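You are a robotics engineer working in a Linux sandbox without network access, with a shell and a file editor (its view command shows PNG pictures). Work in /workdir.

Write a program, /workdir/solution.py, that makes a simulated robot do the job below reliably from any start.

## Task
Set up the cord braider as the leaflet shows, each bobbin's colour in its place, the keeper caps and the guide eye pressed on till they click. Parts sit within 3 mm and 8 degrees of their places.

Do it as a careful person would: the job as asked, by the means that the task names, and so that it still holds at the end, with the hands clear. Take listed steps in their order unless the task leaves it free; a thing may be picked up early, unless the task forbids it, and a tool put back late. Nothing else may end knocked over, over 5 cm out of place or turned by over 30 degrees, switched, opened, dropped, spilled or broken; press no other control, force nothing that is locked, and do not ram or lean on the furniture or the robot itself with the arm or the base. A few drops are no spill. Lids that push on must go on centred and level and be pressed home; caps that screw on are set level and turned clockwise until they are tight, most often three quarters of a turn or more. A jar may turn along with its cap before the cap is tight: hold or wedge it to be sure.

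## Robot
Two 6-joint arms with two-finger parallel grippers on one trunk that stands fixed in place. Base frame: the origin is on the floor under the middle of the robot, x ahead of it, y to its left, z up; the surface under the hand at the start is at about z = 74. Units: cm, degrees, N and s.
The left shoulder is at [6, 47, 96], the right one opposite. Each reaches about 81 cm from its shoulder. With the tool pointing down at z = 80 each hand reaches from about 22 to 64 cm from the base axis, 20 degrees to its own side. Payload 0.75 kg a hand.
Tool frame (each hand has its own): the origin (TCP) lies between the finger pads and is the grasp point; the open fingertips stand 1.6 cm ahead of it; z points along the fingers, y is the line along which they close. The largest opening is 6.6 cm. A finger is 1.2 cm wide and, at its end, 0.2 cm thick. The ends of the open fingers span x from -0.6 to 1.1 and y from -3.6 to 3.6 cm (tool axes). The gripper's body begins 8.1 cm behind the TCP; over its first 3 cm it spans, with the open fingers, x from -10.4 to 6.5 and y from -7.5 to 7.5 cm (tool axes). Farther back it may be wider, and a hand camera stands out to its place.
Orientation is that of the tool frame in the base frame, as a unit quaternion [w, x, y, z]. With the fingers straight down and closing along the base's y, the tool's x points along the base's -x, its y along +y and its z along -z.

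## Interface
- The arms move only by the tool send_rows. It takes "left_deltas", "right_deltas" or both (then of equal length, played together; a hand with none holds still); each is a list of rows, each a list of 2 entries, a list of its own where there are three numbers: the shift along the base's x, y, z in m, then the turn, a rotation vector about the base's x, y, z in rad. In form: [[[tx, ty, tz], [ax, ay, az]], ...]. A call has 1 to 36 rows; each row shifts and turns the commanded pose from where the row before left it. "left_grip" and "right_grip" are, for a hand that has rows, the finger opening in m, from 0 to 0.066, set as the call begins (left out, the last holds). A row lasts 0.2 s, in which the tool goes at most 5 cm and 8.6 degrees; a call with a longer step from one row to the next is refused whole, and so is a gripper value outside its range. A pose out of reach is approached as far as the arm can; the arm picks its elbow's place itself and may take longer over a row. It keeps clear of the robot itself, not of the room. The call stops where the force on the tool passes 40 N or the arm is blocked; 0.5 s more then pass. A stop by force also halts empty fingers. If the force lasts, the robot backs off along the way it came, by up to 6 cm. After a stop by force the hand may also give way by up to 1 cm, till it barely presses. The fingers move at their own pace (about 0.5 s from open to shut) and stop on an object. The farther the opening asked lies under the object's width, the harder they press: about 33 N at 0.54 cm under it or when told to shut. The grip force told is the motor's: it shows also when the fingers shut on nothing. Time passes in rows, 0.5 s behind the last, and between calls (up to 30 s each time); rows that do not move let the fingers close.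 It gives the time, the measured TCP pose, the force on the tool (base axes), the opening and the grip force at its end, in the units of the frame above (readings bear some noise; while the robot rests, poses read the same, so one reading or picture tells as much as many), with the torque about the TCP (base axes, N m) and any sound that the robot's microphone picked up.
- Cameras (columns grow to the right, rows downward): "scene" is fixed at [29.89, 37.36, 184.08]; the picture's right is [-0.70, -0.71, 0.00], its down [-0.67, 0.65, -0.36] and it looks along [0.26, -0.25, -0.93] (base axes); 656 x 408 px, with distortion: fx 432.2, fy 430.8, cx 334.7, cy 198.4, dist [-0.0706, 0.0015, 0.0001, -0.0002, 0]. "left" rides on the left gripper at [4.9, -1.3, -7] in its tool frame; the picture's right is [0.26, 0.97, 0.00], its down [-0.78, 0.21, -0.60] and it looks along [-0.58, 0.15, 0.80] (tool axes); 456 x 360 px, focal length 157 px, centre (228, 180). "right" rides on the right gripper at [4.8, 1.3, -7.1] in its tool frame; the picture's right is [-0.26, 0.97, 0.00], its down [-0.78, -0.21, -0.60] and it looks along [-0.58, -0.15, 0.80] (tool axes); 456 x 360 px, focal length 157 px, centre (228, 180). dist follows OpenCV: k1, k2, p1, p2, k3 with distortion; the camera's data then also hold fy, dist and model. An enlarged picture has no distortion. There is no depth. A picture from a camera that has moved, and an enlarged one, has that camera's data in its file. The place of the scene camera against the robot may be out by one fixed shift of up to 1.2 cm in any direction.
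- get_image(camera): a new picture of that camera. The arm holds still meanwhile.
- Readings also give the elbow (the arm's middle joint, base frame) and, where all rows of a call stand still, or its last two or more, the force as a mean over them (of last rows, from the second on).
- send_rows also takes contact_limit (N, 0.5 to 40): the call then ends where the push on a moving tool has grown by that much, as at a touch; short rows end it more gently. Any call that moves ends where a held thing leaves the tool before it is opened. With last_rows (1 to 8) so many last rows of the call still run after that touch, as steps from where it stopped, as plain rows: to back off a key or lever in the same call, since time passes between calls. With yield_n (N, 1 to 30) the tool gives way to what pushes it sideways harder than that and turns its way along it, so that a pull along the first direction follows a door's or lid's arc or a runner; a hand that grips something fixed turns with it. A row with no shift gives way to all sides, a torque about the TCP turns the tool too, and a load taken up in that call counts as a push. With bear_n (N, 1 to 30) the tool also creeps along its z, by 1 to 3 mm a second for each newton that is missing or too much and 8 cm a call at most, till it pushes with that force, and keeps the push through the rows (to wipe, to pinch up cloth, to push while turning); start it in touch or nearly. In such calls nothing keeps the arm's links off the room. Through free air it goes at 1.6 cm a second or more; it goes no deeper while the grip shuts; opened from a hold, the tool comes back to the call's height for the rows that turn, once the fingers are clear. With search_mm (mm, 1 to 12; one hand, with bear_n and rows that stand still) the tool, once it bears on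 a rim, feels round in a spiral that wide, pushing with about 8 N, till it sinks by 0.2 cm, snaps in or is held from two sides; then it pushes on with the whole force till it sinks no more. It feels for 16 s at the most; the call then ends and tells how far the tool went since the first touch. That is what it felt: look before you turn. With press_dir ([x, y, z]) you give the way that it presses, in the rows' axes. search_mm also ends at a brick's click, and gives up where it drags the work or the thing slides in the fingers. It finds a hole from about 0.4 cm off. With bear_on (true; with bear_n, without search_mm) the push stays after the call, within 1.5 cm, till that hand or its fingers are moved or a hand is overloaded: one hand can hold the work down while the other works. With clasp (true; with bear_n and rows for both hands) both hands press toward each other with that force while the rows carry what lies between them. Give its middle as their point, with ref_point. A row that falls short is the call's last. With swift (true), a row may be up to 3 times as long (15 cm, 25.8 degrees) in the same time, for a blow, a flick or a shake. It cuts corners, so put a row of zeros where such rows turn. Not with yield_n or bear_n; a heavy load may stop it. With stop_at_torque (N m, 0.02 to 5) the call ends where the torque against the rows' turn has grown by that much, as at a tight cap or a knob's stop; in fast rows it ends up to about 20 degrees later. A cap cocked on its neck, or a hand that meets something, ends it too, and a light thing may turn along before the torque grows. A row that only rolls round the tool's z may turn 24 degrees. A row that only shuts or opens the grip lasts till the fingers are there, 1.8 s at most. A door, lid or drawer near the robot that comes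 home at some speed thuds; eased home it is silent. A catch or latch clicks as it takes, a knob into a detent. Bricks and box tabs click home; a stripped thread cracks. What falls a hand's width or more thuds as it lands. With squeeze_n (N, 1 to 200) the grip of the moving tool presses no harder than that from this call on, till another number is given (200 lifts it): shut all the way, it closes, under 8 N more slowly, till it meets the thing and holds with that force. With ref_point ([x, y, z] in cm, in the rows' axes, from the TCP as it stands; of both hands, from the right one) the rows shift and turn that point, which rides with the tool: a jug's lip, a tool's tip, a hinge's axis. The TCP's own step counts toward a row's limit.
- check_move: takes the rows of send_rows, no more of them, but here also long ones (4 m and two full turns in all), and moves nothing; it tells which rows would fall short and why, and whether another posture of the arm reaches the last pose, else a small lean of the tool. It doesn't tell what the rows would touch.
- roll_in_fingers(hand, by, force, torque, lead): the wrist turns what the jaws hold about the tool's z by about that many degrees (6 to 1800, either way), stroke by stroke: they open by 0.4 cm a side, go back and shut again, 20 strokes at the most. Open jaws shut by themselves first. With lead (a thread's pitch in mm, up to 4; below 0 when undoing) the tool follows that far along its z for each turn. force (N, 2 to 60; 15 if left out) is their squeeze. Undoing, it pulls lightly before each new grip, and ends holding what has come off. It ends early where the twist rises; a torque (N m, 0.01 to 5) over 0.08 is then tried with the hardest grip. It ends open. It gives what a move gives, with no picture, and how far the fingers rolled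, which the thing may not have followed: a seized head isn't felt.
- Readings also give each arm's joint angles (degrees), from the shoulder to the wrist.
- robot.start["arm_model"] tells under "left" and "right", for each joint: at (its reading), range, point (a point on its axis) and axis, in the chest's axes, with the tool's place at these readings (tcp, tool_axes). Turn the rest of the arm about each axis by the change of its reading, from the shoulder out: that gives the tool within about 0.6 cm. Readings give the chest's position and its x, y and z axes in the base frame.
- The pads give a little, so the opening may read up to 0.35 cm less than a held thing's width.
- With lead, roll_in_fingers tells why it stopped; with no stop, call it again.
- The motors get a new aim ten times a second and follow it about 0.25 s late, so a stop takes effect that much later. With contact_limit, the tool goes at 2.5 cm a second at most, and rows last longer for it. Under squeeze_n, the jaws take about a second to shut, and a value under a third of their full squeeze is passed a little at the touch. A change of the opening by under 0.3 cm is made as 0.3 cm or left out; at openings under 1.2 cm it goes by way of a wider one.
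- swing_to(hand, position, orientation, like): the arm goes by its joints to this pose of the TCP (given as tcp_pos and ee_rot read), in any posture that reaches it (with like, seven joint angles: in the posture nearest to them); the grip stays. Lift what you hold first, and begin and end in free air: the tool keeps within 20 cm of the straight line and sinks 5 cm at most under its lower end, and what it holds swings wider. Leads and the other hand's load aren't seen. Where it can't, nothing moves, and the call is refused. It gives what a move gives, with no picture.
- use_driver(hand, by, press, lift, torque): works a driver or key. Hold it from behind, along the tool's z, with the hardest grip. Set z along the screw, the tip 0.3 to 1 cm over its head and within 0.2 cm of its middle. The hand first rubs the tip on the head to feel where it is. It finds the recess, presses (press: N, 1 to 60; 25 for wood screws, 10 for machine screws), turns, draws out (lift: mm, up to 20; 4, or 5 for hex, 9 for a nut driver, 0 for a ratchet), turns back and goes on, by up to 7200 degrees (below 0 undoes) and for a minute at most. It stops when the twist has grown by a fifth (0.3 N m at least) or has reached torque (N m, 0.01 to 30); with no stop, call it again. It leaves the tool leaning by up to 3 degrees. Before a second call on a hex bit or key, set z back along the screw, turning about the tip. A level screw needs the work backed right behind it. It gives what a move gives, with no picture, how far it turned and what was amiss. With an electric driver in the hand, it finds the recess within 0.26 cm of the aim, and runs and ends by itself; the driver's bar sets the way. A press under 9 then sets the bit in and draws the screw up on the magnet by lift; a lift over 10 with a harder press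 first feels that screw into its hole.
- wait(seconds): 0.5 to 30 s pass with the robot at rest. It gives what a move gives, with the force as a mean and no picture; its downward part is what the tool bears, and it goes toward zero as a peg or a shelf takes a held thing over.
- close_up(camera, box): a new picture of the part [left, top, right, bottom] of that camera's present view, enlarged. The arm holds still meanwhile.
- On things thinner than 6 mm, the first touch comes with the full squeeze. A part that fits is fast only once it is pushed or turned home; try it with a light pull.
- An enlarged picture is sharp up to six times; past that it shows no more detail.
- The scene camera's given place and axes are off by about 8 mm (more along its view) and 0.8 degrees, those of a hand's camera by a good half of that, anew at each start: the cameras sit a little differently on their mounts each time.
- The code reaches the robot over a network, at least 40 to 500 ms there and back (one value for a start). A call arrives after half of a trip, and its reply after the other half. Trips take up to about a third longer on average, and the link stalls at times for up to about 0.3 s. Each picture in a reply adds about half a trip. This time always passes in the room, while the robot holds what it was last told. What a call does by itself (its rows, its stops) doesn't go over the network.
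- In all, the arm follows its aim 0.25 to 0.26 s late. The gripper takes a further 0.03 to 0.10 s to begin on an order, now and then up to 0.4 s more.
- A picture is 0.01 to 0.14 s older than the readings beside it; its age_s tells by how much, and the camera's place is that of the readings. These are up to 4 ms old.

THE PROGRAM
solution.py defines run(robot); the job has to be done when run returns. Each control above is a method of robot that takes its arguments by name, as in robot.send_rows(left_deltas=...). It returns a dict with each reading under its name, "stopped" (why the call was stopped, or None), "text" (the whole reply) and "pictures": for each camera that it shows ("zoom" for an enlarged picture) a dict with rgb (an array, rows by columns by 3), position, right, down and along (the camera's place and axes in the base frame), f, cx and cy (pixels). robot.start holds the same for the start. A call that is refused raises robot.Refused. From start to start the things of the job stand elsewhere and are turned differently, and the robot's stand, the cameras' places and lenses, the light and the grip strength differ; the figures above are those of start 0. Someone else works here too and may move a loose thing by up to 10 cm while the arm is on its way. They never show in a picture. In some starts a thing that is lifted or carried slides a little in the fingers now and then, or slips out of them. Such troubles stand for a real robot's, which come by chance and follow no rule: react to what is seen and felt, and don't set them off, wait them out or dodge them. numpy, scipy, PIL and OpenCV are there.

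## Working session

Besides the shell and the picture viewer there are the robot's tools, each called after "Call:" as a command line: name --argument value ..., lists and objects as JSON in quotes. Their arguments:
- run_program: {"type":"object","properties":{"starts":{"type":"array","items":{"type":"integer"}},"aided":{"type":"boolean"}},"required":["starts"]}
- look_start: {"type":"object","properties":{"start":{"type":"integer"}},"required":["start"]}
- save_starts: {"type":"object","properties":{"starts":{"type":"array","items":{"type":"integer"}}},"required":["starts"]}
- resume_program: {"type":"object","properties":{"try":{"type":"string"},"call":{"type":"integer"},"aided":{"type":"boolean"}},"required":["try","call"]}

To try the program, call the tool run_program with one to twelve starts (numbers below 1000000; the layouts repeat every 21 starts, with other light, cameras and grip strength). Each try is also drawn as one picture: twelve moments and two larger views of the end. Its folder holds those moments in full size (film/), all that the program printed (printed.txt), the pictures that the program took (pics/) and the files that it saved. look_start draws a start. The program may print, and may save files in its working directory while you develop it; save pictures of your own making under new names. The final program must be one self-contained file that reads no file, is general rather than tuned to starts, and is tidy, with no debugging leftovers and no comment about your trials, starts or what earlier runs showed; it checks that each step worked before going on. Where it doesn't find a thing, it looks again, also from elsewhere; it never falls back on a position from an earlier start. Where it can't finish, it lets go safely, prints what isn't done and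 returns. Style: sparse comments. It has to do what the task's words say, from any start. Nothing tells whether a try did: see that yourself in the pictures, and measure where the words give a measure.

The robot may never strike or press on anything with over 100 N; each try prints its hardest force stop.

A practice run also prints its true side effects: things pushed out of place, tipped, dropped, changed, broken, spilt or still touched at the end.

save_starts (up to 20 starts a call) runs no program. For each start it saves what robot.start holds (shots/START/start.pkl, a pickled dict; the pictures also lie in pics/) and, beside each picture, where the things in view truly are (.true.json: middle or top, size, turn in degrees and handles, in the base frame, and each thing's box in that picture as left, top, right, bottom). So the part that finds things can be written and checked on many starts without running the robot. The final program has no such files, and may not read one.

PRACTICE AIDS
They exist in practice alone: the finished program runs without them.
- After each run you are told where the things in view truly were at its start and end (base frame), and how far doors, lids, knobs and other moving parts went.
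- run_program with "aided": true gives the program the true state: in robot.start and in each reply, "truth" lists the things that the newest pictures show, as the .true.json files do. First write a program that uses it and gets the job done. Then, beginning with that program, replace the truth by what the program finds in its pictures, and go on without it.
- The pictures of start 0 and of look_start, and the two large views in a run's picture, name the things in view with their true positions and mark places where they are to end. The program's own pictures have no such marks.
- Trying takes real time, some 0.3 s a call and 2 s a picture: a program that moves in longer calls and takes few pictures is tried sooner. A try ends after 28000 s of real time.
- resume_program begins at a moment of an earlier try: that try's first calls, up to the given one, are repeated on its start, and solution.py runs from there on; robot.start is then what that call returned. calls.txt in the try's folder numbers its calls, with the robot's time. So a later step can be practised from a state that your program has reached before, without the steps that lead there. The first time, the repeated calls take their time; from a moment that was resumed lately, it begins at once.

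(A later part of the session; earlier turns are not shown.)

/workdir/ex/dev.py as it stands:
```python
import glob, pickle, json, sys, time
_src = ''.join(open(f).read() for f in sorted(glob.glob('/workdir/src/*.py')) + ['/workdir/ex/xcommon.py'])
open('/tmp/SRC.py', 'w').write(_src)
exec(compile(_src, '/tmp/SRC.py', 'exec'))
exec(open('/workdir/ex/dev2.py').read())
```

View /workdir/m.png

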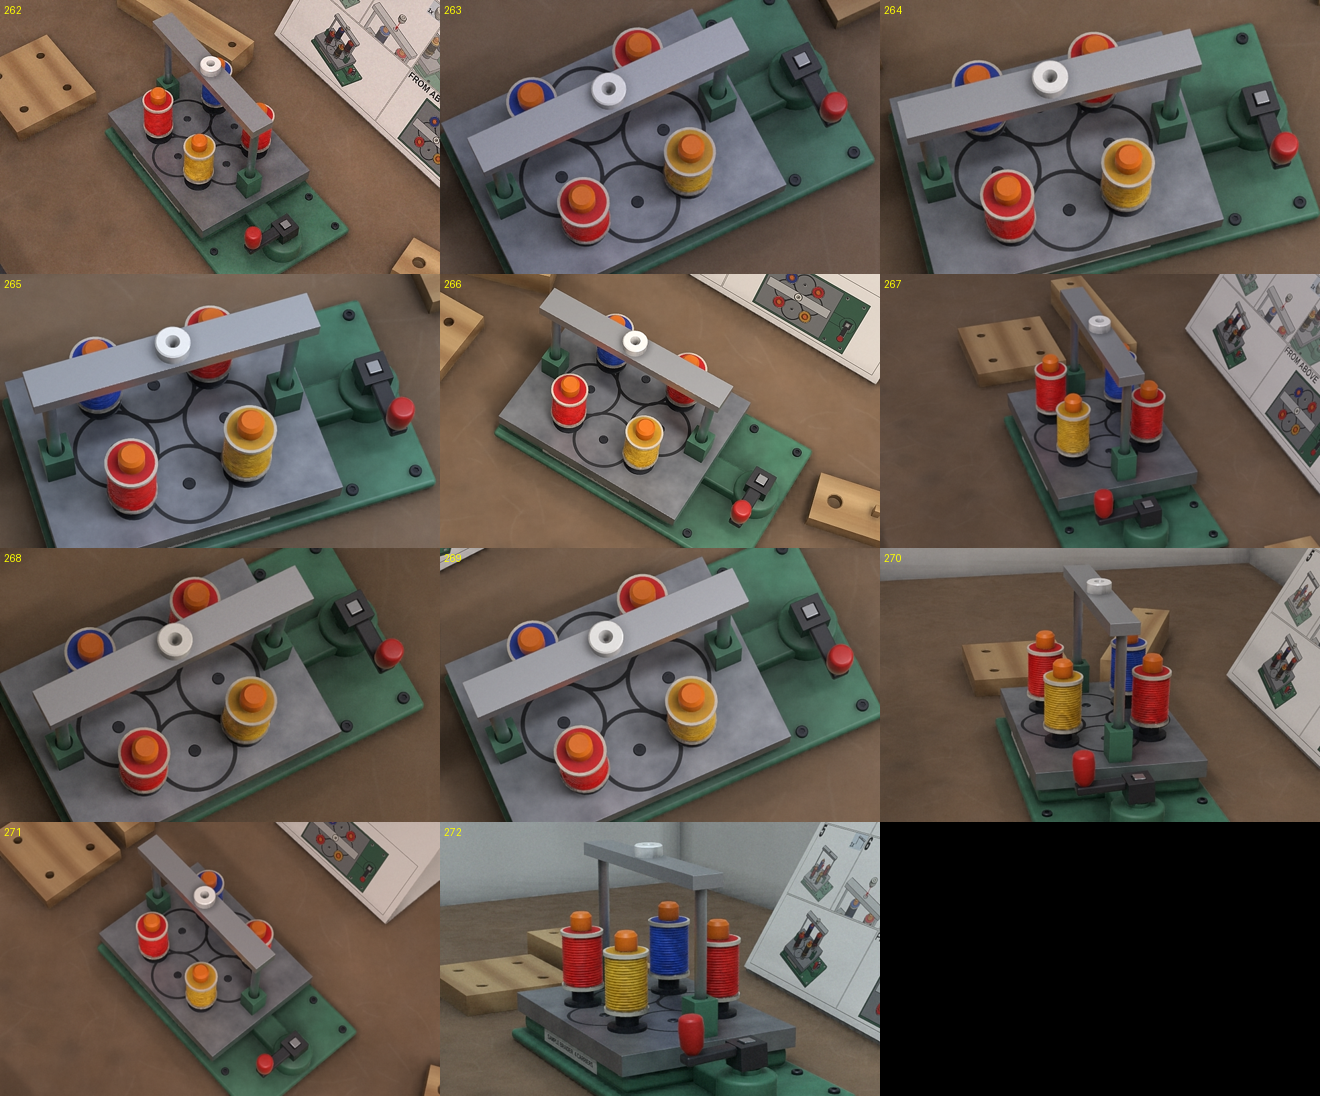

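Call:
run_program --starts '[273,274,275,276,277,278,279,280,281,282]'

```text
start 273: the program ran to its end; ended at 1720 s after 838 calls; force stops 0; side effects: none; picture: runs/042_start273/film.png
truly, at the start (base frame, cm): bobbin carrier middle [35.1, 13.9, 78.7], turned -79.0 degrees; red cord bobbin middle [49.1, -26.9, 76.6], turned 27.0 degrees; bobbin carrier middle [36.2, 28.6, 75.2], turned 150.0 degrees; gold cord bobbin middle [53.5, -36.1, 76.6], turned 138.0 degrees; bobbin carrier middle [63.7, 27.2, 78.7], turned 129.0 degrees; red cord bobbin middle [35.4, -31.9, 76.6], turned 72.0 degrees; bobbin carrier middle [56.3, 30.8, 78.7], turned -125.0 degrees; blue cord bobbin middle [54.9, -8.4, 76.6], turned -37.0 degrees; guide arch middle [65.6, 48.3, 81.4], turned -105.0 degrees; hand crank middle [65.7, -17.1, 78.5], turned -92.0 degrees; keeper cap middle [38.9, -17.5, 74.7], turned -159.0 degrees; keeper cap middle [59.0, -26.9, 74.7], turned 148.0 degrees; keeper cap middle [45.0, -16.9, 74.7], turned -137.0 degrees; keeper cap middle [34.6, -15.3, 74.7], turned -28.0 degrees; ceramic guide eye middle [52.4, -17.6, 74.9], turned 32.0 degrees; carrier holder middle [38.6, 42.1, 75.1], turned -78.0 degrees
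truly, at the end (base frame, cm): bobbin carrier middle [49.5, 21.4, 81.8], turned 41.0 degrees; red cord bobbin middle [58.3, 12.6, 82.8], turned 46.0 degrees; bobbin carrier middle [58.3, 12.6, 81.8], turned 19.0 degrees; gold cord bobbin middle [49.4, 12.7, 82.8], turned 137.0 degrees; bobbin carrier middle [58.3, 21.4, 81.8], turned 89.0 degrees; red cord bobbin middle [49.4, 21.4, 82.8], turned 162.0 degrees; bobbin carrier middle [49.5, 12.6, 81.8], turned -37.0 degrees; blue cord bobbin middle [58.3, 21.4, 82.8], turned 14.0 degrees; guide arch middle [53.9, 17.0, 85.5], turned 90.0 degrees; hand crank middle [51.5, 0.6, 80.4], turned 180.0 degrees; keeper cap middle [58.3, 12.6, 86.2], turned -95.0 degrees; keeper cap middle [49.5, 12.6, 86.2], turned -172.0 degrees; keeper cap middle [49.5, 21.4, 86.2], turned -97.0 degrees; keeper cap middle [58.3, 21.4, 86.2], turned 32.0 degrees; ceramic guide eye middle [53.9, 17.0, 92.4], turned 41.0 degrees; carrier holder middle [38.6, 42.1, 75.1], turned -78.0 degrees
The braider is set up.

start 274: the program ran to its end; ended at 1583 s after 743 calls; force stops 0; side effects: none; picture: runs/042_start274/film.png
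truly, at the start (base frame, cm): bobbin carrier middle [28.1, 22.7, 78.7], turned 159.0 degrees; red cord bobbin middle [38.1, -11.1, 76.6], turned 151.0 degrees; bobbin carrier middle [43.0, 7.2, 78.7], turned -18.0 degrees; gold cord bobbin middle [35.2, 2.7, 76.6], turned -8.0 degrees; bobbin carrier middle [55.3, 23.0, 78.7], turned 68.0 degrees; red cord bobbin middle [45.9, -20.2, 76.6], turned 108.0 degrees; bobbin carrier middle [37.8, 35.1, 78.7], turned 128.0 degrees; blue cord bobbin middle [44.5, -38.2, 76.6], turned -21.0 degrees; guide arch middle [66.6, 32.0, 81.4], turned -74.0 degrees; hand crank middle [58.4, -26.8, 78.5], turned -69.0 degrees; keeper cap middle [58.9, -47.8, 74.7], turned 47.0 degrees; keeper cap middle [28.5, -25.5, 74.7], turned 55.0 degrees; keeper cap middle [39.2, -31.9, 74.7], turned -165.0 degrees; keeper cap middle [66.0, -23.2, 74.7], turned -91.0 degrees; ceramic guide eye middle [64.5, -10.0, 74.9], turned -73.0 degrees; carrier holder middle [50.2, 34.0, 75.1], turned -90.0 degrees
truly, at the end (base frame, cm): bobbin carrier middle [49.5, 11.4, 81.8], turned -80.0 degrees; red cord bobbin middle [49.5, 11.4, 82.8], turned 169.0 degrees; bobbin carrier middle [58.3, 11.4, 81.8], turned -60.0 degrees; gold cord bobbin middle [49.5, 2.7, 82.8], turned -29.0 degrees; bobbin carrier middle [58.3, 2.6, 81.8], turned 81.0 degrees; red cord bobbin middle [58.2, 2.6, 82.8], turned 27.0 degrees; bobbin carrier middle [49.5, 2.6, 81.8], turned 141.0 degrees; blue cord bobbin middle [58.3, 11.4, 82.8], turned 49.0 degrees; guide arch middle [53.9, 7.0, 85.5], turned -90.0 degrees; hand crank middle [51.5, -9.4, 80.4], turned -180.0 degrees; keeper cap middle [58.3, 2.6, 86.2], turned 177.0 degrees; keeper cap middle [49.5,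 11.4, 86.2], turned 164.0 degrees; keeper cap middle [58.3, 11.4, 86.2], turned -40.0 degrees; keeper cap middle [49.5, 2.6, 86.2], turned -53.0 degrees; ceramic guide eye middle [53.9, 7.0, 92.4], turned -134.0 degrees
Setback: the keeper cap is not where it was.
The braider is set up.

start 275: the program ran to its end; ended at 1252 s after 549 calls; force stops 0; side effects: none; picture: runs/042_start275/film.png
truly, at the start (base frame, cm): bobbin carrier middle [38.6, 13.4, 78.7], turned -134.0 degrees; red cord bobbin middle [31.3, -27.7, 76.6], turned 133.0 degrees; bobbin carrier middle [63.2, 0.2, 78.7], turned 110.0 degrees; gold cord bobbin middle [38.4, -38.0, 76.6], turned -170.0 degrees; bobbin carrier middle [34.7, -6.4, 78.7], turned 122.0 degrees; red cord bobbin middle [41.6, -27.3, 76.6], turned -151.0 degrees; bobbin carrier middle [38.4, 36.7, 78.7], turned -58.0 degrees; blue cord bobbin middle [37.8, -49.0, 76.6], turned 159.0 degrees; guide arch middle [61.6, 27.2, 81.4], turned -108.0 degrees; hand crank middle [56.9, -35.2, 78.5], turned -94.0 degrees; keeper cap middle [66.1, -18.5, 74.7], turned -92.0 degrees; keeper cap middle [50.2, -56.1, 74.7], turned 38.0 degrees; keeper cap middle [47.8, -37.8, 74.7], turned -84.0 degrees; keeper cap middle [61.7, -23.4, 74.7], turned -67.0 degrees; ceramic guide eye middle [62.9, -10.1, 74.9], turned -155.0 degrees; crank holder middle [57.0, -34.2, 75.8], turned -94.0 degrees
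truly, at the end (base frame, cm): bobbin carrier middle [53.3, 1.4, 81.8], turned -103.0 degrees; red cord bobbin middle [44.4, 1.3, 82.8], turned 82.0 degrees; bobbin carrier middle [53.3, -7.4, 81.8], turned 80.0 degrees; gold cord bobbin middle [44.4, -7.4, 82.8], turned 150.0 degrees; bobbin carrier middle [44.5, -7.4, 81.8], turned -131.0 degrees; red cord bobbin middle [53.3, -7.4, 82.8], turned 178.0 degrees; bobbin carrier middle [44.5, 1.4, 81.8], turned -89.0 degrees; blue cord bobbin middle [53.2, 1.3, 82.8], turned 127.0 degrees; guide arch middle [48.9, -3.0, 85.5], turned -90.0 degrees; hand crank middle [46.5, -19.4, 80.4], turned 180.0 degrees; keeper cap middle [53.3, 1.4, 86.2], turned -93.0 degrees; keeper cap middle [44.5, 1.4, 86.2], turned 78.0 degrees; keeper cap middle [44.5, -7.4, 86.2], turned -49.0 degrees; keeper cap middle [53.3, -7.4, 86.2], turned -81.0 degrees; ceramic guide eye middle [48.9, -3.0, 92.4], turned -128.0 degrees
Setback: the keeper cap is not where it was.
The braider is set up.

start 276: the program ran to its end; ended at 1560 s after 605 calls; force stops 0; side effects: none; picture: runs/042_start276/film.png
truly, at the start (base frame, cm): bobbin carrier middle [64.2, 16.6, 78.7], turned -153.0 degrees; red cord bobbin middle [22.1, -24.9, 76.6], turned 52.0 degrees; bobbin carrier middle [29.2, 40.8, 78.7], turned 100.0 degrees; gold cord bobbin middle [67.9, -38.6, 76.6], turned -144.0 degrees; bobbin carrier middle [68.6, 25.4, 78.7], turned -52.0 degrees; red cord bobbin middle [39.7, -46.5, 76.6], turned -3.0 degrees; bobbin carrier middle [46.2, 18.3, 78.7], turned -89.0 degrees; blue cord bobbin middle [27.4, -14.3, 76.6], turned 130.0 degrees; guide arch middle [58.5, 31.8, 81.4], turned -92.0 degrees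; hand crank middle [55.2, -35.2, 78.5], turned -97.0 degrees; keeper cap middle [61.6, 2.0, 74.7], turned 94.0 degrees; keeper cap middle [45.6, -20.3, 74.7], turned 22.0 degrees; keeper cap middle [44.1, -25.4, 74.7], turned -4.0 degrees; keeper cap middle [65.0, -10.9, 74.7], turned 46.0 degrees; ceramic guide eye middle [32.2, -1.9, 74.9], turned -27.0 degrees; carrier holder middle [45.2, 29.0, 75.1], turned -90.0 degrees
truly, at the end (base frame, cm): bobbin carrier middle [44.4, 6.4, 81.8], turned -73.0 degrees; red cord bobbin middle [44.5, 6.4, 82.8], turned -57.0 degrees; bobbin carrier middle [53.3, -2.4, 81.8], turned 180.0 degrees; gold cord bobbin middle [44.6, -2.4, 82.8], turned -124.0 degrees; bobbin carrier middle [44.5, -2.4, 81.8], turned -53.0 degrees; red cord bobbin middle [53.2, -2.4, 82.8], turned -35.0 degrees; bobbin carrier middle [53.3, 6.4, 81.8], turned -81.0 degrees; blue cord bobbin middle [53.3, 6.4, 82.8], turned 164.0 degrees; guide arch middle [48.9, 2.0, 85.5], turned -90.0 degrees; hand crank middle [46.5, -14.4, 80.4], turned -180.0 degrees; keeper cap middle [53.3, 6.4, 86.2], turned 16.0 degrees; keeper cap middle [53.3, -2.4, 86.2], turned -9.0 degrees; keeper cap middle [44.5, -2.4, 86.2], turned -23.0 degrees; keeper cap middle [44.4, 6.4, 86.2], turned 105.0 degrees; ceramic guide eye middle [48.9, 2.0, 92.4], turned 2.0 degrees
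The braider is set up.

start 277: the program ran to its end; ended at 1462 s after 597 calls; force stops 0; side effects: none; picture: runs/042_start277/film.png
truly, at the start (base frame, cm): bobbin carrier middle [36.5, 42.0, 78.7], turned 105.0 degrees; red cord bobbin middle [63.7, -42.1, 76.6], turned 27.0 degrees; bobbin carrier middle [67.1, 35.4, 78.7], turned 65.0 degrees; gold cord bobbin middle [63.9, -24.7, 76.6], turned -148.0 degrees; bobbin carrier middle [24.8, 7.6, 78.7], turned -138.0 degrees; red cord bobbin middle [72.7, -28.1, 76.6], turned -33.0 degrees; bobbin carrier middle [32.1, 4.3, 78.7], turned -129.0 degrees; blue cord bobbin middle [33.5, -14.6, 76.6], turned 167.0 degrees; guide arch middle [56.9, 27.8, 81.4], turned -93.0 degrees; hand crank middle [52.6, -31.1, 78.5], turned -100.0 degrees; keeper cap middle [41.8, -37.9, 74.7], turned -87.0 degrees; keeper cap middle [38.6, -25.0, 74.7], turned -1.0 degrees; keeper cap middle [39.0, -20.6, 74.7], turned 136.0 degrees; keeper cap middle [41.6, -48.6, 74.7], turned 92.0 degrees; ceramic guide eye middle [43.5, -11.0, 75.9], turned 150.0 degrees; carrier holder middle [45.2, 29.0, 75.1], turned -90.0 degrees
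truly, at the end (base frame, cm): bobbin carrier middle [44.5, 6.4, 81.8], turned 63.0 degrees; red cord bobbin middle [53.3, -2.4, 82.8], turned 16.0 degrees; bobbin carrier middle [53.3, 6.4, 81.8], turned 64.0 degrees; gold cord bobbin middle [44.4, -2.4, 82.8], turned -149.0 degrees; bobbin carrier middle [53.3, -2.4, 81.8], turned 141.0 degrees; red cord bobbin middle [44.5, 6.4, 82.8], turned -1.0 degrees; bobbin carrier middle [44.5, -2.4, 81.8], turned 174.0 degrees; blue cord bobbin middle [53.2, 6.4, 82.8], turned -156.0 degrees; guide arch middle [48.9, 2.0, 85.5], turned -90.0 degrees; hand crank middle [46.5, -14.4, 80.4], turned -180.0 degrees; keeper cap middle [44.5, -2.4, 86.2], turned -110.0 degrees; keeper cap middle [44.5, 6.4, 86.2], turned -32.0 degrees; keeper cap middle [53.3, -2.4, 86.2], turned 85.0 degrees; keeper cap middle [53.3, 6.4, 86.2], turned -103.0 degrees; ceramic guide eye middle [48.9, 2.0, 92.4], turned 88.0 degrees
The braider is set up.

start 278: the program ran to its end; ended at 1851 s after 794 calls; force stops 0; side effects: none; picture: runs/042_start278/film.png
truly, at the start (base frame, cm): bobbin carrier middle [35.7, 11.7, 78.7], turned -39.0 degrees; red cord bobbin middle [39.1, -16.9, 76.6], turned 92.0 degrees; bobbin carrier middle [62.2, 17.9, 78.7], turned 103.0 degrees; gold cord bobbin middle [44.3, -23.9, 76.6], turned -87.0 degrees; bobbin carrier middle [30.7, 26.3, 78.7], turned 167.0 degrees; red cord bobbin middle [31.2, -8.0, 76.6], turned -151.0 degrees; bobbin carrier middle [27.7, 38.2, 78.7], turned -111.0 degrees; blue cord bobbin middle [64.3, 5.4, 76.6], turned -118.0 degrees; guide arch middle [62.1, 37.2, 81.4], turned -93.0 degrees; hand crank middle [63.4, -8.5, 78.5], turned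 -99.0 degrees; keeper cap middle [28.8, 0.3, 74.7], turned -166.0 degrees; keeper cap middle [38.4, -25.9, 74.7], turned 15.0 degrees; keeper cap middle [47.8, -40.0, 74.7], turned -73.0 degrees; keeper cap middle [57.0, -20.4, 74.7], turned 2.0 degrees; ceramic guide eye middle [62.7, -22.2, 74.9], turned -20.0 degrees; carrier holder middle [45.2, 39.0, 75.1], turned -90.0 degrees
truly, at the end (base frame, cm): bobbin carrier middle [53.3, 16.4, 81.8], turned -77.0 degrees; red cord bobbin middle [44.6, 16.4, 82.8], turned 71.0 degrees; bobbin carrier middle [53.3, 7.7, 81.8], turned 91.0 degrees; gold cord bobbin middle [44.5, 7.7, 82.8], turned -8.0 degrees; bobbin carrier middle [44.5, 16.4, 81.8], turned 155.0 degrees; red cord bobbin middle [53.2, 7.7, 82.8], turned -112.0 degrees; bobbin carrier middle [44.5, 7.7, 81.8], turned -162.0 degrees; blue cord bobbin middle [53.4, 16.4, 82.8], turned -158.0 degrees; guide arch middle [48.9, 12.0, 85.5], turned -90.0 degrees; hand crank middle [46.5, -4.4, 80.4], turned -180.0 degrees; keeper cap middle [53.3, 16.4, 86.2], turned -67.0 degrees; keeper cap middle [53.3, 7.7, 86.2], turned 109.0 degrees; keeper cap middle [44.5, 16.4, 86.2], turned 89.0 degrees; keeper cap middle [44.5, 7.7, 86.2], turned -11.0 degrees; ceramic guide eye middle [48.9, 12.0, 92.4], turned 116.0 degrees; carrier holder middle [45.2, 39.0, 75.1], turned -90.0 degrees
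Setback: the guide eye is not where it was.
Setback: the guide eye is not where it was.
The braider is set up.

start 279: the program ran to its end; ended at 1490 s after 629 calls; force stops 0; side effects: none; picture: runs/042_start279/film.png
truly, at the start (base frame, cm): bobbin carrier middle [34.1, 26.8, 78.7], turned -5.0 degrees; red cord bobbin middle [33.7, -14.4, 76.6], turned -76.0 degrees; bobbin carrier middle [37.0, 8.2, 78.7], turned -141.0 degrees; gold cord bobbin middle [50.4, -21.1, 76.6], turned 65.0 degrees; bobbin carrier middle [30.8, 13.6, 78.7], turned 7.0 degrees; red cord bobbin middle [41.3, -14.6, 76.6], turned 171.0 degrees; bobbin carrier middle [45.0, 50.3, 78.7], turned 128.0 degrees; blue cord bobbin middle [63.6, -13.1, 76.6], turned -141.0 degrees; guide arch middle [62.2, 38.0, 81.4], turned -67.0 degrees; hand crank middle [62.8, -29.5, 78.5], turned -105.0 degrees; keeper cap middle [34.7, -6.7, 74.7], turned 106.0 degrees; keeper cap middle [24.8, -22.4, 74.7], turned -1.0 degrees; keeper cap middle [49.4, -28.2, 74.7], turned -10.0 degrees; keeper cap middle [51.5, -44.6, 74.7], turned 137.0 degrees; ceramic guide eye middle [59.1, -4.2, 74.9], turned 43.0 degrees; carrier holder middle [45.2, 34.0, 75.1], turned -90.0 degrees
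truly, at the end (base frame, cm): bobbin carrier middle [53.2, 11.4, 81.8], turned -46.0 degrees; red cord bobbin middle [44.6, 11.3, 82.8], turned -36.0 degrees; bobbin carrier middle [53.3, 2.6, 81.8], turned 171.0 degrees; gold cord bobbin middle [44.4, 2.6, 82.8], turned 55.0 degrees; bobbin carrier middle [44.5, 2.6, 81.8], turned 52.0 degrees; red cord bobbin middle [53.3, 2.7, 82.8], turned 111.0 degrees; bobbin carrier middle [44.5, 11.4, 81.8], turned -160.0 degrees; blue cord bobbin middle [53.3, 11.4, 82.8], turned -91.0 degrees; guide arch middle [48.9, 7.0, 85.5], turned -90.0 degrees; hand crank middle [46.5, -9.4, 80.4], turned -180.0 degrees; keeper cap middle [53.2, 11.4, 86.2], turned 116.0 degrees; keeper cap middle [44.5, 11.4, 86.2], turned 28.0 degrees; keeper cap middle [53.3, 2.6, 86.2], turned -40.0 degrees; keeper cap middle [44.5, 2.6, 86.2], turned -145.0 degrees; ceramic guide eye middle [48.9, 7.0, 92.4], turned -166.0 degrees
The braider is set up.

start 280: the program ran to its end; ended at 1631 s after 574 calls; force stops 0; side effects: none; picture: runs/042_start280/film.png
truly, at the start (base frame, cm): bobbin carrier middle [29.5, 21.4, 78.7], turned 146.0 degrees; red cord bobbin middle [65.7, 2.7, 76.6], turned 10.0 degrees; bobbin carrier middle [33.1, 38.3, 78.7], turned 170.0 degrees; gold cord bobbin middle [32.3, 5.3, 76.6], turned 80.0 degrees; bobbin carrier middle [50.3, 27.0, 78.7], turned 151.0 degrees; red cord bobbin middle [65.8, -31.4, 76.6], turned 126.0 degrees; bobbin carrier middle [63.2, 23.8, 78.7], turned -141.0 degrees; blue cord bobbin middle [48.4, -35.2, 76.6], turned 7.0 degrees; guide arch middle [58.2, 41.8, 81.4], turned -91.0 degrees; hand crank middle [54.8, -22.5, 78.5], turned -87.0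 degrees; keeper cap middle [61.5, -9.3, 74.7], turned 106.0 degrees; keeper cap middle [45.8, -22.5, 74.7], turned 1.0 degrees; keeper cap middle [36.7, -20.1, 74.7], turned 71.0 degrees; keeper cap middle [32.9, -5.0, 74.7], turned 17.0 degrees; ceramic guide eye middle [62.1, 8.8, 74.9], turned -9.0 degrees; crank holder middle [54.7, -21.4, 75.8], turned -87.0 degrees
truly, at the end (base frame, cm): bobbin carrier middle [53.3, 16.4, 81.8], turned 159.0 degrees; red cord bobbin middle [65.7, 2.7, 76.6], turned 10.0 degrees; bobbin carrier middle [44.5, 16.4, 81.8], turned 70.0 degrees; gold cord bobbin middle [44.4, 7.6, 82.8], turned 90.0 degrees; bobbin carrier middle [44.5, 7.6, 81.8], turned -129.0 degrees; red cord bobbin middle [53.3, 7.6, 82.8], turned 118.0 degrees; bobbin carrier middle [53.3, 7.6, 81.8], turned 170.0 degrees; blue cord bobbin middle [53.3, 16.3, 82.8], turned 127.0 degrees; guide arch middle [58.2, 41.8, 81.4], turned -91.0 degrees; hand crank middle [54.8, -22.5, 78.5], turned -87.0 degrees; keeper cap middle [61.5, -9.3, 74.7], turned 106.0 degrees; keeper cap middle [45.8, -22.5, 74.7], turned 1.0 degrees; keeper cap middle [36.7, -20.1, 74.7], turned 71.0 degrees; keeper cap middle [32.9, -5.0, 74.7], turned 17.0 degrees; ceramic guide eye middle [26.5, -11.2, 74.9], turned -172.0 degrees; carrier holder middle [45.2, 39.0, 75.1], turned -90.0 degrees
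Setback: the fingers did not close on the guide eye.
Setback: something holds the left hand back.
Setback: something holds the left hand back.
Setback: something holds the left hand back.
Setback: something holds the left hand back.
Setback: something holds the left hand back.
Setback: something holds the left hand back.
Setback: something holds the left hand back.
Stopped: something holds the left hand back. Not done: red bobbin, keeper cap, keeper cap, keeper cap, keeper cap, guide arch, guide eye, crank.

start 281: the program ran to its end; ended at 1230 s after 551 calls; force stops 0; side effects: none; picture: runs/042_start281/film.png
truly, at the start (base frame, cm): bobbin carrier middle [53.0, 43.6, 78.7], turned 91.0 degrees; red cord bobbin middle [70.5, -31.3, 76.6], turned 120.0 degrees; bobbin carrier middle [27.6, 10.1, 78.7], turned -152.0 degrees; gold cord bobbin middle [31.2, -14.6, 76.6], turned -51.0 degrees; bobbin carrier middle [35.0, 7.4, 78.7], turned -66.0 degrees; red cord bobbin middle [42.4, -23.4, 76.6], turned -86.0 degrees; bobbin carrier middle [47.3, 15.8, 78.7], turned -112.0 degrees; blue cord bobbin middle [28.2, -7.6, 76.6], turned -157.0 degrees; guide arch middle [60.2, 27.4, 81.4], turned -112.0 degrees; hand crank middle [54.3, -31.9, 78.5], turned -106.0 degrees; keeper cap middle [67.4, -37.6, 74.7], turned -157.0 degrees; keeper cap middle [67.0, -22.8, 74.7], turned -8.0 degrees; keeper cap middle [66.4, -12.6, 74.7], turned -127.0 degrees; keeper cap middle [34.1, -22.2, 74.7], turned -172.0 degrees; ceramic guide eye middle [36.0, -25.8, 74.9], turned 157.0 degrees; carrier holder middle [45.2, 29.0, 75.1], turned -90.0 degrees
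truly, at the end (base frame, cm): bobbin carrier middle [53.3, 6.4, 81.8], turned 22.0 degrees; red cord bobbin middle [44.5, 6.4, 82.8], turned 129.0 degrees; bobbin carrier middle [53.3, -2.4, 81.8], turned 126.0 degrees; gold cord bobbin middle [44.5, -2.4, 82.8], turned -31.0 degrees; bobbin carrier middle [44.5, -2.4, 81.8], turned -124.0 degrees; red cord bobbin middle [53.3, -2.4, 82.8], turned -127.0 degrees; bobbin carrier middle [44.5, 6.4, 81.8], turned -136.0 degrees; blue cord bobbin middle [53.2, 6.5, 82.8], turned -97.0 degrees; guide arch middle [48.9, 2.0, 85.5], turned 90.0 degrees; hand crank middle [46.5, -14.4, 80.4], turned -180.0 degrees; keeper cap middle [53.3, -2.4, 86.2], turned -148.0 degrees; keeper cap middle [44.5, 6.4, 86.2], turned 0.0 degrees; keeper cap middle [53.3, 6.4, 86.2], turned -127.0 degrees; keeper cap middle [44.5, -2.4, 86.2], turned 160.0 degrees; ceramic guide eye middle [48.9, 2.0, 92.4], turned 108.0 degrees
The braider is set up.

start 282: the program ran to its end; ended at 1606 s after 681 calls; force stops 0; side effects: none; picture: runs/042_start282/film.png
truly, at the start (base frame, cm): bobbin carrier middle [25.9, 46.0, 78.7], turned 70.0 degrees; red cord bobbin middle [40.4, -39.5, 76.6], turned -92.0 degrees; bobbin carrier middle [26.8, 21.1, 78.7], turned -159.0 degrees; gold cord bobbin middle [60.5, 14.4, 76.6], turned -48.0 degrees; bobbin carrier middle [47.5, 50.3, 75.2], turned -11.0 degrees; red cord bobbin middle [31.8, 5.5, 76.6], turned 97.0 degrees; bobbin carrier middle [34.4, 15.9, 78.7], turned -49.0 degrees; blue cord bobbin middle [33.4, -8.3, 76.6], turned 13.0 degrees; guide arch middle [58.5, 36.1, 81.4], turned -104.0 degrees; hand crank middle [58.1, -20.0, 78.5], turned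 -103.0 degrees; keeper cap middle [38.5, -34.0, 74.7], turned 117.0 degrees; keeper cap middle [61.0, -32.7, 74.7], turned -121.0 degrees; keeper cap middle [30.6, -17.1, 74.7], turned 32.0 degrees; keeper cap middle [47.6, -36.0, 74.7], turned -108.0 degrees; ceramic guide eye middle [52.4, -2.6, 75.9], turned 62.0 degrees; carrier holder middle [43.5, 37.6, 75.1], turned -94.0 degrees
truly, at the end (base frame, cm): bobbin carrier middle [44.5, 16.4, 81.8], turned 112.0 degrees; red cord bobbin middle [53.2, 7.6, 82.8], turned 11.0 degrees; bobbin carrier middle [44.5, 7.6, 81.8], turned 164.0 degrees; gold cord bobbin middle [44.5, 7.6, 82.8], turned -68.0 degrees; bobbin carrier middle [53.3, 7.6, 81.8], turned -21.0 degrees; red cord bobbin middle [44.4, 16.4, 82.8], turned 120.0 degrees; bobbin carrier middle [53.3, 16.4, 81.8], turned -155.0 degrees; blue cord bobbin middle [53.2, 16.4, 82.8], turned 103.0 degrees; guide arch middle [48.9, 12.0, 85.5], turned 90.0 degrees; hand crank middle [46.5, -4.4, 80.4], turned -180.0 degrees; keeper cap middle [53.3, 7.6, 86.2], turned 170.0 degrees; keeper cap middle [44.5, 7.6, 86.2], turned -110.0 degrees; keeper cap middle [53.3, 16.4, 86.2], turned 82.0 degrees; keeper cap middle [44.5, 16.4, 86.2], turned 23.0 degrees; ceramic guide eye middle [48.9, 12.0, 92.4], turned -49.0 degrees; carrier holder middle [43.5, 37.6, 75.1], turned -94.0 degrees
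The braider is set up.
```

View /workdir/runs/042_start280/film.png

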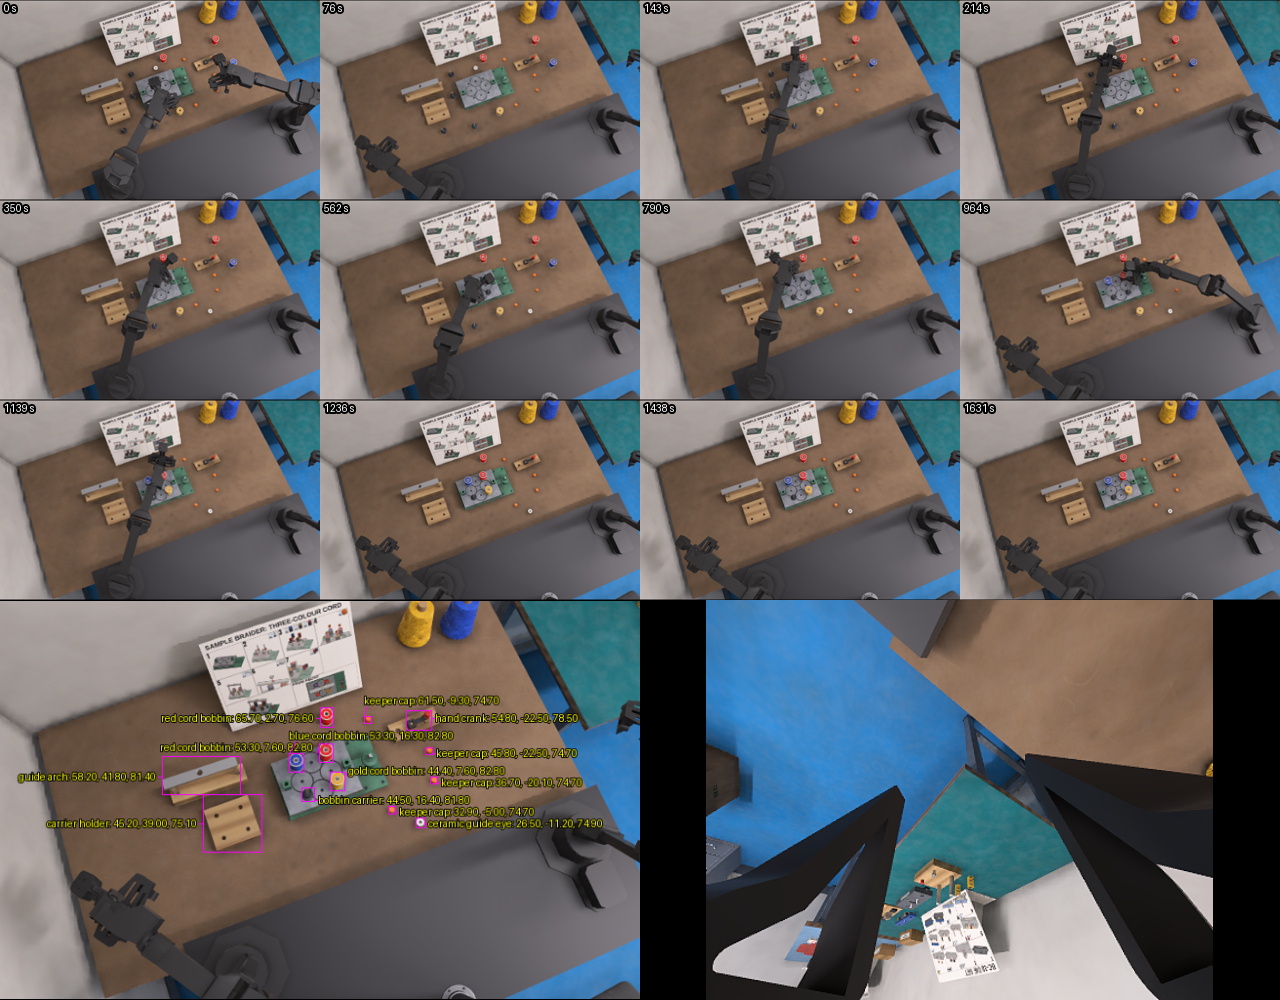

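```bash
cd /workdir; cat ex/xcommon.py; cat ex/t11.py; ls runs/042_start280/pics | wc -l; awk '{printf "%s:%s:%s ", $1,$2,substr($4,1,4)}' runs/042_start280/calls.txt | cut -c1-200; cat runs/042_start280/printed.txt
```

```text
# ---------------------------------------------------------------- development hooks
import pickle, os, traceback
np.set_printoptions(suppress=True, precision=2, linewidth=200)
DEBUG, RAW, LOGS, SHOWN, COUNT = [], [], [], [], [0]
Link.time = 0
def note(*a): print(*a, file=open("notes.txt", "a"))
def state(tag, arm, goal):
    d = offset(arm.tool(), goal)
    note("  ", tag, d[:3], "rot %.1f" % (norm(d[3:]) / DEG), "aim", offset(arm.tool(arm.aim), arm.tool())[:3], "F", arm.force, "gap", arm.gap)
def heard(reply):
    COUNT[0] += 1; Link.time = reply.get("time_s", Link.time)
    extra = [l for l in reply["text"].split("\n") if not l.startswith(("left_", "right_", "chest", "time")) and "allow a turn" not in l and "picture" not in l.lower() and "has an f" not in l and not l.startswith("stops so") and l.strip() != "taken" and l.strip()]
    if extra: note("  TEXT", str(extra)[:300], 'F', reply.get('left_contact_force'), reply.get('right_contact_force'), 'call', COUNT[0])
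    if len(DEBUG) > len(RAW): dump()
def overlay(view, items):
    im = np.clip(view.rgb[..., ::-1], 0, 255).astype(np.uint8).copy()
    for k, (shape, T) in enumerate(items):
        for u in view.outline(shape, T)[1]: im[int(round(u[1])), int(round(u[0]))] = [(0, 255, 0), (255, 0, 255), (255, 255, 0)][k % 3]
    return im
def shown(view, things):
    n = len(SHOWN); SHOWN.append(0)
    cv2.imwrite('look%d.jpg' % n, overlay(view, placed(things)), [1, 85]); cv2.imwrite('rawlook%d.jpg' % n, view.rgb[..., ::-1].astype(np.uint8), [1, 97])
    pickle.dump((view.f, view.T, things[0].T), open('rawlook%d.pkl' % n, 'wb'))
    note("LOOK", n, "missing", [k.name for k in missing(things)], "tipped", [(t.kind.name, t.T[:3, 3], round(t.T[2, 2], 2)) for t in things if t.loose and not t.upright()], "t", Link.time)
def dump():
    for i in range(len(RAW), len(DEBUG)):
        view, items = DEBUG[i]; DEBUG[i] = None
        RAW.append((cv2.imencode('.jpg', np.clip(view.rgb[..., ::-1], 0, 255).astype(np.uint8), [1, 96])[1], view.f, view.centre, view.T, [T for _, T in items]))
        im = overlay(view, items); cv2.putText(im, str(i), (3, 14), 0, 0.5, (0, 255, 255), 1); cv2.imwrite('dbg%03d.jpg' % i, im, [1, 93])
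def _named():
    kinds = {k: v for k, v in globals().items() if isinstance(v, Kind)} | {'B' + k: v for k, v in BOBBINS.items()}
    return kinds | {'S' + k: v.shape for k, v in kinds.items()} | {k: v for k, v in globals().items() if isinstance(v, Shape) or (isinstance(v, type) and v.__module__ == __name__)}
def checkpoint(job):
    names = {id(v): k for k, v in _named().items()}; names[id(job.link.robot)] = 'robot'
    class P(pickle.Pickler):
        def persistent_id(self, o): return names.get(id(o))
    for l in [a.first_view for a in job.arms] + [job.lens]: l.rgb = l.tone = None
    with open('ck%d.pkl' % COUNT[0], 'wb') as f: P(f).dump(job)
    note('CK', COUNT[0])
def load(path, robot=None):
    names = _named() | {'robot': robot}
    class U(pickle.Unpickler):
        def persistent_load(self, k): return names[k]
    return U(open(path, 'rb')).load()
_run = run
def run(robot):
    try:
        if os.path.exists('/workdir/ex/resume.txt'):
            tr, n = open('/workdir/ex/resume.txt').read().split(); COUNT[0] = int(n)
            job = load('/workdir/runs/%s/ck%s.pkl' % (tr, n), robot); stock, first = job.take_stock, [1]
            job.bound_for = []
            for a in job.arms:
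                a.calibrated = True
                if not hasattr(a, 'command'): a.command = a.q; a.posture = robot.start[a.name + '_joint angles']; a.anchor()
            def once():
                del job.take_stock
            job.take_stock = once
            print(job.finish())
        elif os.path.exists('/workdir/ex/mode.py'): exec(open('/workdir/ex/mode.py').read(), globals()); dev_run(robot)
        else: _run(robot)
    except Exception: note(traceback.format_exc()); raise
    finally:
        dump(); pickle.dump(RAW, open('raw.pkl', 'wb'))

exec(open('/workdir/ex/dev.py').read())
def ck(run,i=0):
    fs=sorted(glob.glob('/workdir/runs/%s/ck*.pkl'%run),key=lambda f:int(f.split('ck')[-1][:-4])); return load(fs[i])
def pic(f):
    d=json.load(open(f[:-4]+'.json')); d['rgb']=cv2.imread(f)[...,::-1]; return d
if __name__=='__main__':
  ims=[]
  for run in ('020_start42','020_start60','020_start52'):
    job=ck(run)
    zs=[f for f in sorted(glob.glob('/workdir/runs/%s/pics/*_zoom.png'%run)) if pic(f)['rgb'].shape[1]==456]
    arm=job.arms[0]; d=pic(zs[0]); print(run,arm.x[MOUNT]/SCALE,job.arms[1].x[MOUNT]/SCALE)
    v=View(d,arm.mount()); sh=copy.copy(fingers(6.6)); sh.hulls=[]
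    ims.append(draw(v,[(sh,np.eye(4))],1.5))
  job=ck('020_start42',-4); arm=job.arms[0]
  v,Ts=rawview('020_start42',41); T=v.T@inv(arm.mount()); T=raised(T,2.35-3.6); print('lean',angle(T[:3,2],-EZ)/DEG,T[:3,3],heading(T[:3,2])/DEG)
  P=apply(T,hand_points(.5)); print('lowest',P[P[:,2].argmin()],hand_points(.5)[P[:,2].argmin()]); d=job.base.distance(P); print(d.min(),hand_points(.5)[d.argmin()], arm.joints(T)/DEG)
  grid(ims,2,'m.png')
302
1:3.7:send 2:7.7:send 3:8.8:swin 4:9.8:swin 5:10.0:get_ 6:10.4:clos 7:11.5:clos 8:12.1:get_ 9:12.6:get_ 10:13.2:clos 11:13.9:clos 12:14.4:clos 13:15.0:clos 14:15.6:clos 15:16.2:clos 16:16.8:clos 17:17
Setback: the fingers did not close on the guide eye.
Setback: something holds the left hand back.
Setback: something holds the left hand back.
Setback: something holds the left hand back.
Setback: something holds the left hand back.
Setback: something holds the left hand back.
Setback: something holds the left hand back.
Setback: something holds the left hand back.
Stopped: something holds the left hand back. Not done: red bobbin, keeper cap, keeper cap, keeper cap, keeper cap, guide arch, guide eye, crank.
```

```bash
cd /workdir; awk '$2>1090{printf "%s:%s:%s ", $1,$2,substr($4,1,4)}' runs/042_start280/calls.txt | cut -c1-1800; echo; ls runs/042_start280/pics/*.png | tail -32 | xargs -n1 basename | tr '\n' ' '; cat ex/dev.py | head -60; grep -n '#D$' src/f_arm.py src/j_skill.py src/k_job.py | cut -c1-220; ./build.sh
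```

```text
389:1090.3:send 390:1092.4:send 391:1094.4:send 392:1095.8:send 393:1097.2:send 394:1097.5:clos 395:1100.5:send 396:1103.1:send 397:1105.1:send 398:1107.5:send 399:1109.5:send 400:1111.9:send 401:1114.0:send 402:1116.0:send 403:1118.0:send 404:1120.4:send 405:1122.4:send 406:1124.8:send 407:1127.0:send 408:1128.9:send 409:1131.3:send 410:1133.3:send 411:1135.5:send 412:1138.7:send 413:1145.3:send 414:1146.3:swin 415:1147.3:swin 416:1147.5:get_ 417:1168.1:send 418:1176.3:send 419:1177.3:send 420:1177.6:get_ 421:1178.0:clos 422:1181.4:send 423:1181.7:clos 424:1184.9:send 425:1186.9:send 426:1188.8:send 427:1189.1:clos 428:1192.3:send 429:1194.3:send 430:1196.3:send 431:1198.5:send 432:1200.4:send 433:1202.4:send 434:1204.4:send 435:1206.2:send 436:1209.0:send 437:1210.7:send 438:1212.5:send 439:1214.9:send 440:1216.7:send 441:1218.7:send 442:1220.7:send 443:1222.6:send 444:1224.6:send 445:1227.8:send 446:1233.6:send 447:1234.6:swin 448:1235.6:swin 449:1235.8:get_ 450:1267.4:send 451:1275.6:send 452:1276.6:send 453:1276.8:get_ 454:1277.3:clos 455:1280.6:send 456:1280.9:clos 457:1284.1:send 458:1286.5:send 459:1287.9:send 460:1289.2:send 461:1289.5:clos 462:1292.5:send 463:1294.5:send 464:1297.1:send 465:1299.3:send 466:1301.8:send 467:1304.0:send 468:1306.6:send 469:1308.8:send 470:1311.4:send 471:1313.6:send 472:1316.0:send 473:1318.5:send 474:1320.9:send 475:1323.1:send 476:1325.5:send 477:1328.0:send 478:1330.2:send 479:1333.4:send 480:1339.3:send 481:1340.3:swin 482:1341.3:swin 483:1341.5:get_ 484:1373.0:send 485:1381.1:send 486:1382.0:send 487:1382.3:get_ 488:1382.8:clos 489:1386.1:send 490:1386.4:clos 491:1389.5:send 492:1389.7:clos 493:1392.7:send 494:1395.5:send 495:1397.7:send 496:1399.5:send 497:1401.7:send 498:1403.7:send 499:1405.6:send 500:1408.0:send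 501:1409

405_zoom.png 415_zoom.png 416_zoom.png 420_scene.png 421_zoom.png 424_zoom.png 430_zoom.png 453_scene.png 457_scene.png 458_zoom.png 460_zoom.png 464_zoom.png 486_scene.png 490_scene.png 491_zoom.png 493_zoom.png 498_zoom.png 520_scene.png 524_scene.png 525_zoom.png 527_zoom.png 529_zoom.png 551_scene.png 555_scene.png 556_zoom.png 558_zoom.png 561_zoom.png 583_scene.png 587_scene.png 588_zoom.png 590_zoom.png 592_zoom.png import glob, pickle, json, sys, time
_src = ''.join(open(f).read() for f in sorted(glob.glob('/workdir/src/*.py')) + ['/workdir/ex/xcommon.py'])
open('/tmp/SRC.py', 'w').write(_src)
exec(compile(_src, '/tmp/SRC.py', 'exec'))
exec(open('/workdir/ex/dev2.py').read())
src/f_arm.py:36:        heard(reply)  #D
src/f_arm.py:221:            note("    go", miss / SCALE)  #D
src/j_skill.py:79:        note(" at grasp", offset(arm.tool(), seen @ grasp) / SCALE)  #D
src/j_skill.py:85:        note(" gap", arm.gap, width)  #D
src/j_skill.py:100:                note(" draw out", way, clear[0], clear.max())  #D
src/j_skill.py:151:            state("creep", arm, goal)  #D
src/j_skill.py:156:            state("enter", arm, goal)  #D
src/j_skill.py:169:            state("press %d" % force, arm, goal)  #D
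src/j_skill.py:193:        state("home", arm, goal)  #D
src/j_skill.py:197:        state("relaxed", arm, goal)  #D
src/j_skill.py:200:            state("upright", arm, aligned(place, arm.hold, goal))  #D
src/j_skill.py:216:        if place.kind is EYE and place.sunk: self.sight(arm, thing, place.T, 0.6)  #D
src/j_skill.py:233:            note(" shove", thing.T[:3, 3], way)  #D
src/j_skill.py:238:            state("pushed", arm, goal)  #D
src/k_job.py:107:            note("rake", arm.name, tool.kind.name, cost, thing.kind.name, thing.T[:2, 3], end.T[:2, 3])  #D
src/k_job.py:121:                        note("unblock", thing.kind.name, cost)  #D
src/k_job.py:168:            note(arm.name, kind.name, thing.T[:3, 3], "->", place.T[:3, 3], "lean %.0f" % (angle((thing.T @ kind.turns[k] @ kind.grasps[grasp])[:3, 2], -EZ) / DEG), "t", self.link.time)  #D
src/k_job.py:203:        note("TROUBLE", trouble, "t", self.link.time)  #D
src/k_job.py:253:            note("check", thing.kind.name, "%.2f %.2f" % (own, visible))  #D
src/k_job.py:261:            checkpoint(self)  #D
src/k_job.py:270:            note("cost %.1f" % cost)  #D
```

Call:
run_program --starts '[280]'

```text
start 280: the program ran to its end; ended at 1775 s after 714 calls; force stops 0; side effects: none; picture: runs/043_start280/film.png
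truly, at the start (base frame, cm): bobbin carrier middle [29.5, 21.4, 78.7], turned 146.0 degrees; red cord bobbin middle [65.7, 2.7, 76.6], turned 10.0 degrees; bobbin carrier middle [33.1, 38.3, 78.7], turned 170.0 degrees; gold cord bobbin middle [32.3, 5.3, 76.6], turned 80.0 degrees; bobbin carrier middle [50.3, 27.0, 78.7], turned 151.0 degrees; red cord bobbin middle [65.8, -31.4, 76.6], turned 126.0 degrees; bobbin carrier middle [63.2, 23.8, 78.7], turned -141.0 degrees; blue cord bobbin middle [48.4, -35.2, 76.6], turned 7.0 degrees; guide arch middle [58.2, 41.8, 81.4], turned -91.0 degrees; hand crank middle [54.8, -22.5, 78.5], turned -87.0 degrees; keeper cap middle [61.5, -9.3, 74.7], turned 106.0 degrees; keeper cap middle [45.8, -22.5, 74.7], turned 1.0 degrees; keeper cap middle [36.7, -20.1, 74.7], turned 71.0 degrees; keeper cap middle [32.9, -5.0, 74.7], turned 17.0 degrees; ceramic guide eye middle [62.1, 8.8, 74.9], turned -9.0 degrees; crank holder middle [54.7, -21.4, 75.8], turned -87.0 degrees
truly, at the end (base frame, cm): bobbin carrier middle [44.5, 16.4, 81.8], turned 78.0 degrees; red cord bobbin middle [44.6, 16.3, 82.8], turned -60.0 degrees; bobbin carrier middle [53.3, 16.4, 81.8], turned 90.0 degrees; gold cord bobbin middle [44.6, 7.5, 82.8], turned 80.0 degrees; bobbin carrier middle [44.5, 7.6, 81.8], turned -160.0 degrees; red cord bobbin middle [53.3, 7.6, 82.8], turned 115.0 degrees; bobbin carrier middle [53.3, 7.6, 81.8], turned -131.0 degrees; blue cord bobbin middle [53.2, 16.5, 82.8], turned -3.0 degrees; guide arch middle [48.9, 12.0, 85.5], turned -90.0 degrees; hand crank middle [46.5, -4.4, 80.4], turned 180.0 degrees; keeper cap middle [44.5, 7.6, 86.2], turned 107.0 degrees; keeper cap middle [44.5, 16.4, 86.2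], turned 71.0 degrees; keeper cap middle [53.3, 7.6, 86.2], turned 90.0 degrees; keeper cap middle [53.3, 16.4, 86.2], turned 58.0 degrees; ceramic guide eye middle [48.9, 12.0, 92.4], turned -99.0 degrees; carrier holder middle [45.2, 39.0, 75.1], turned -90.0 degrees
Setback: something holds the left hand back.
Setback: something holds the left hand back.
The braider is set up.
```

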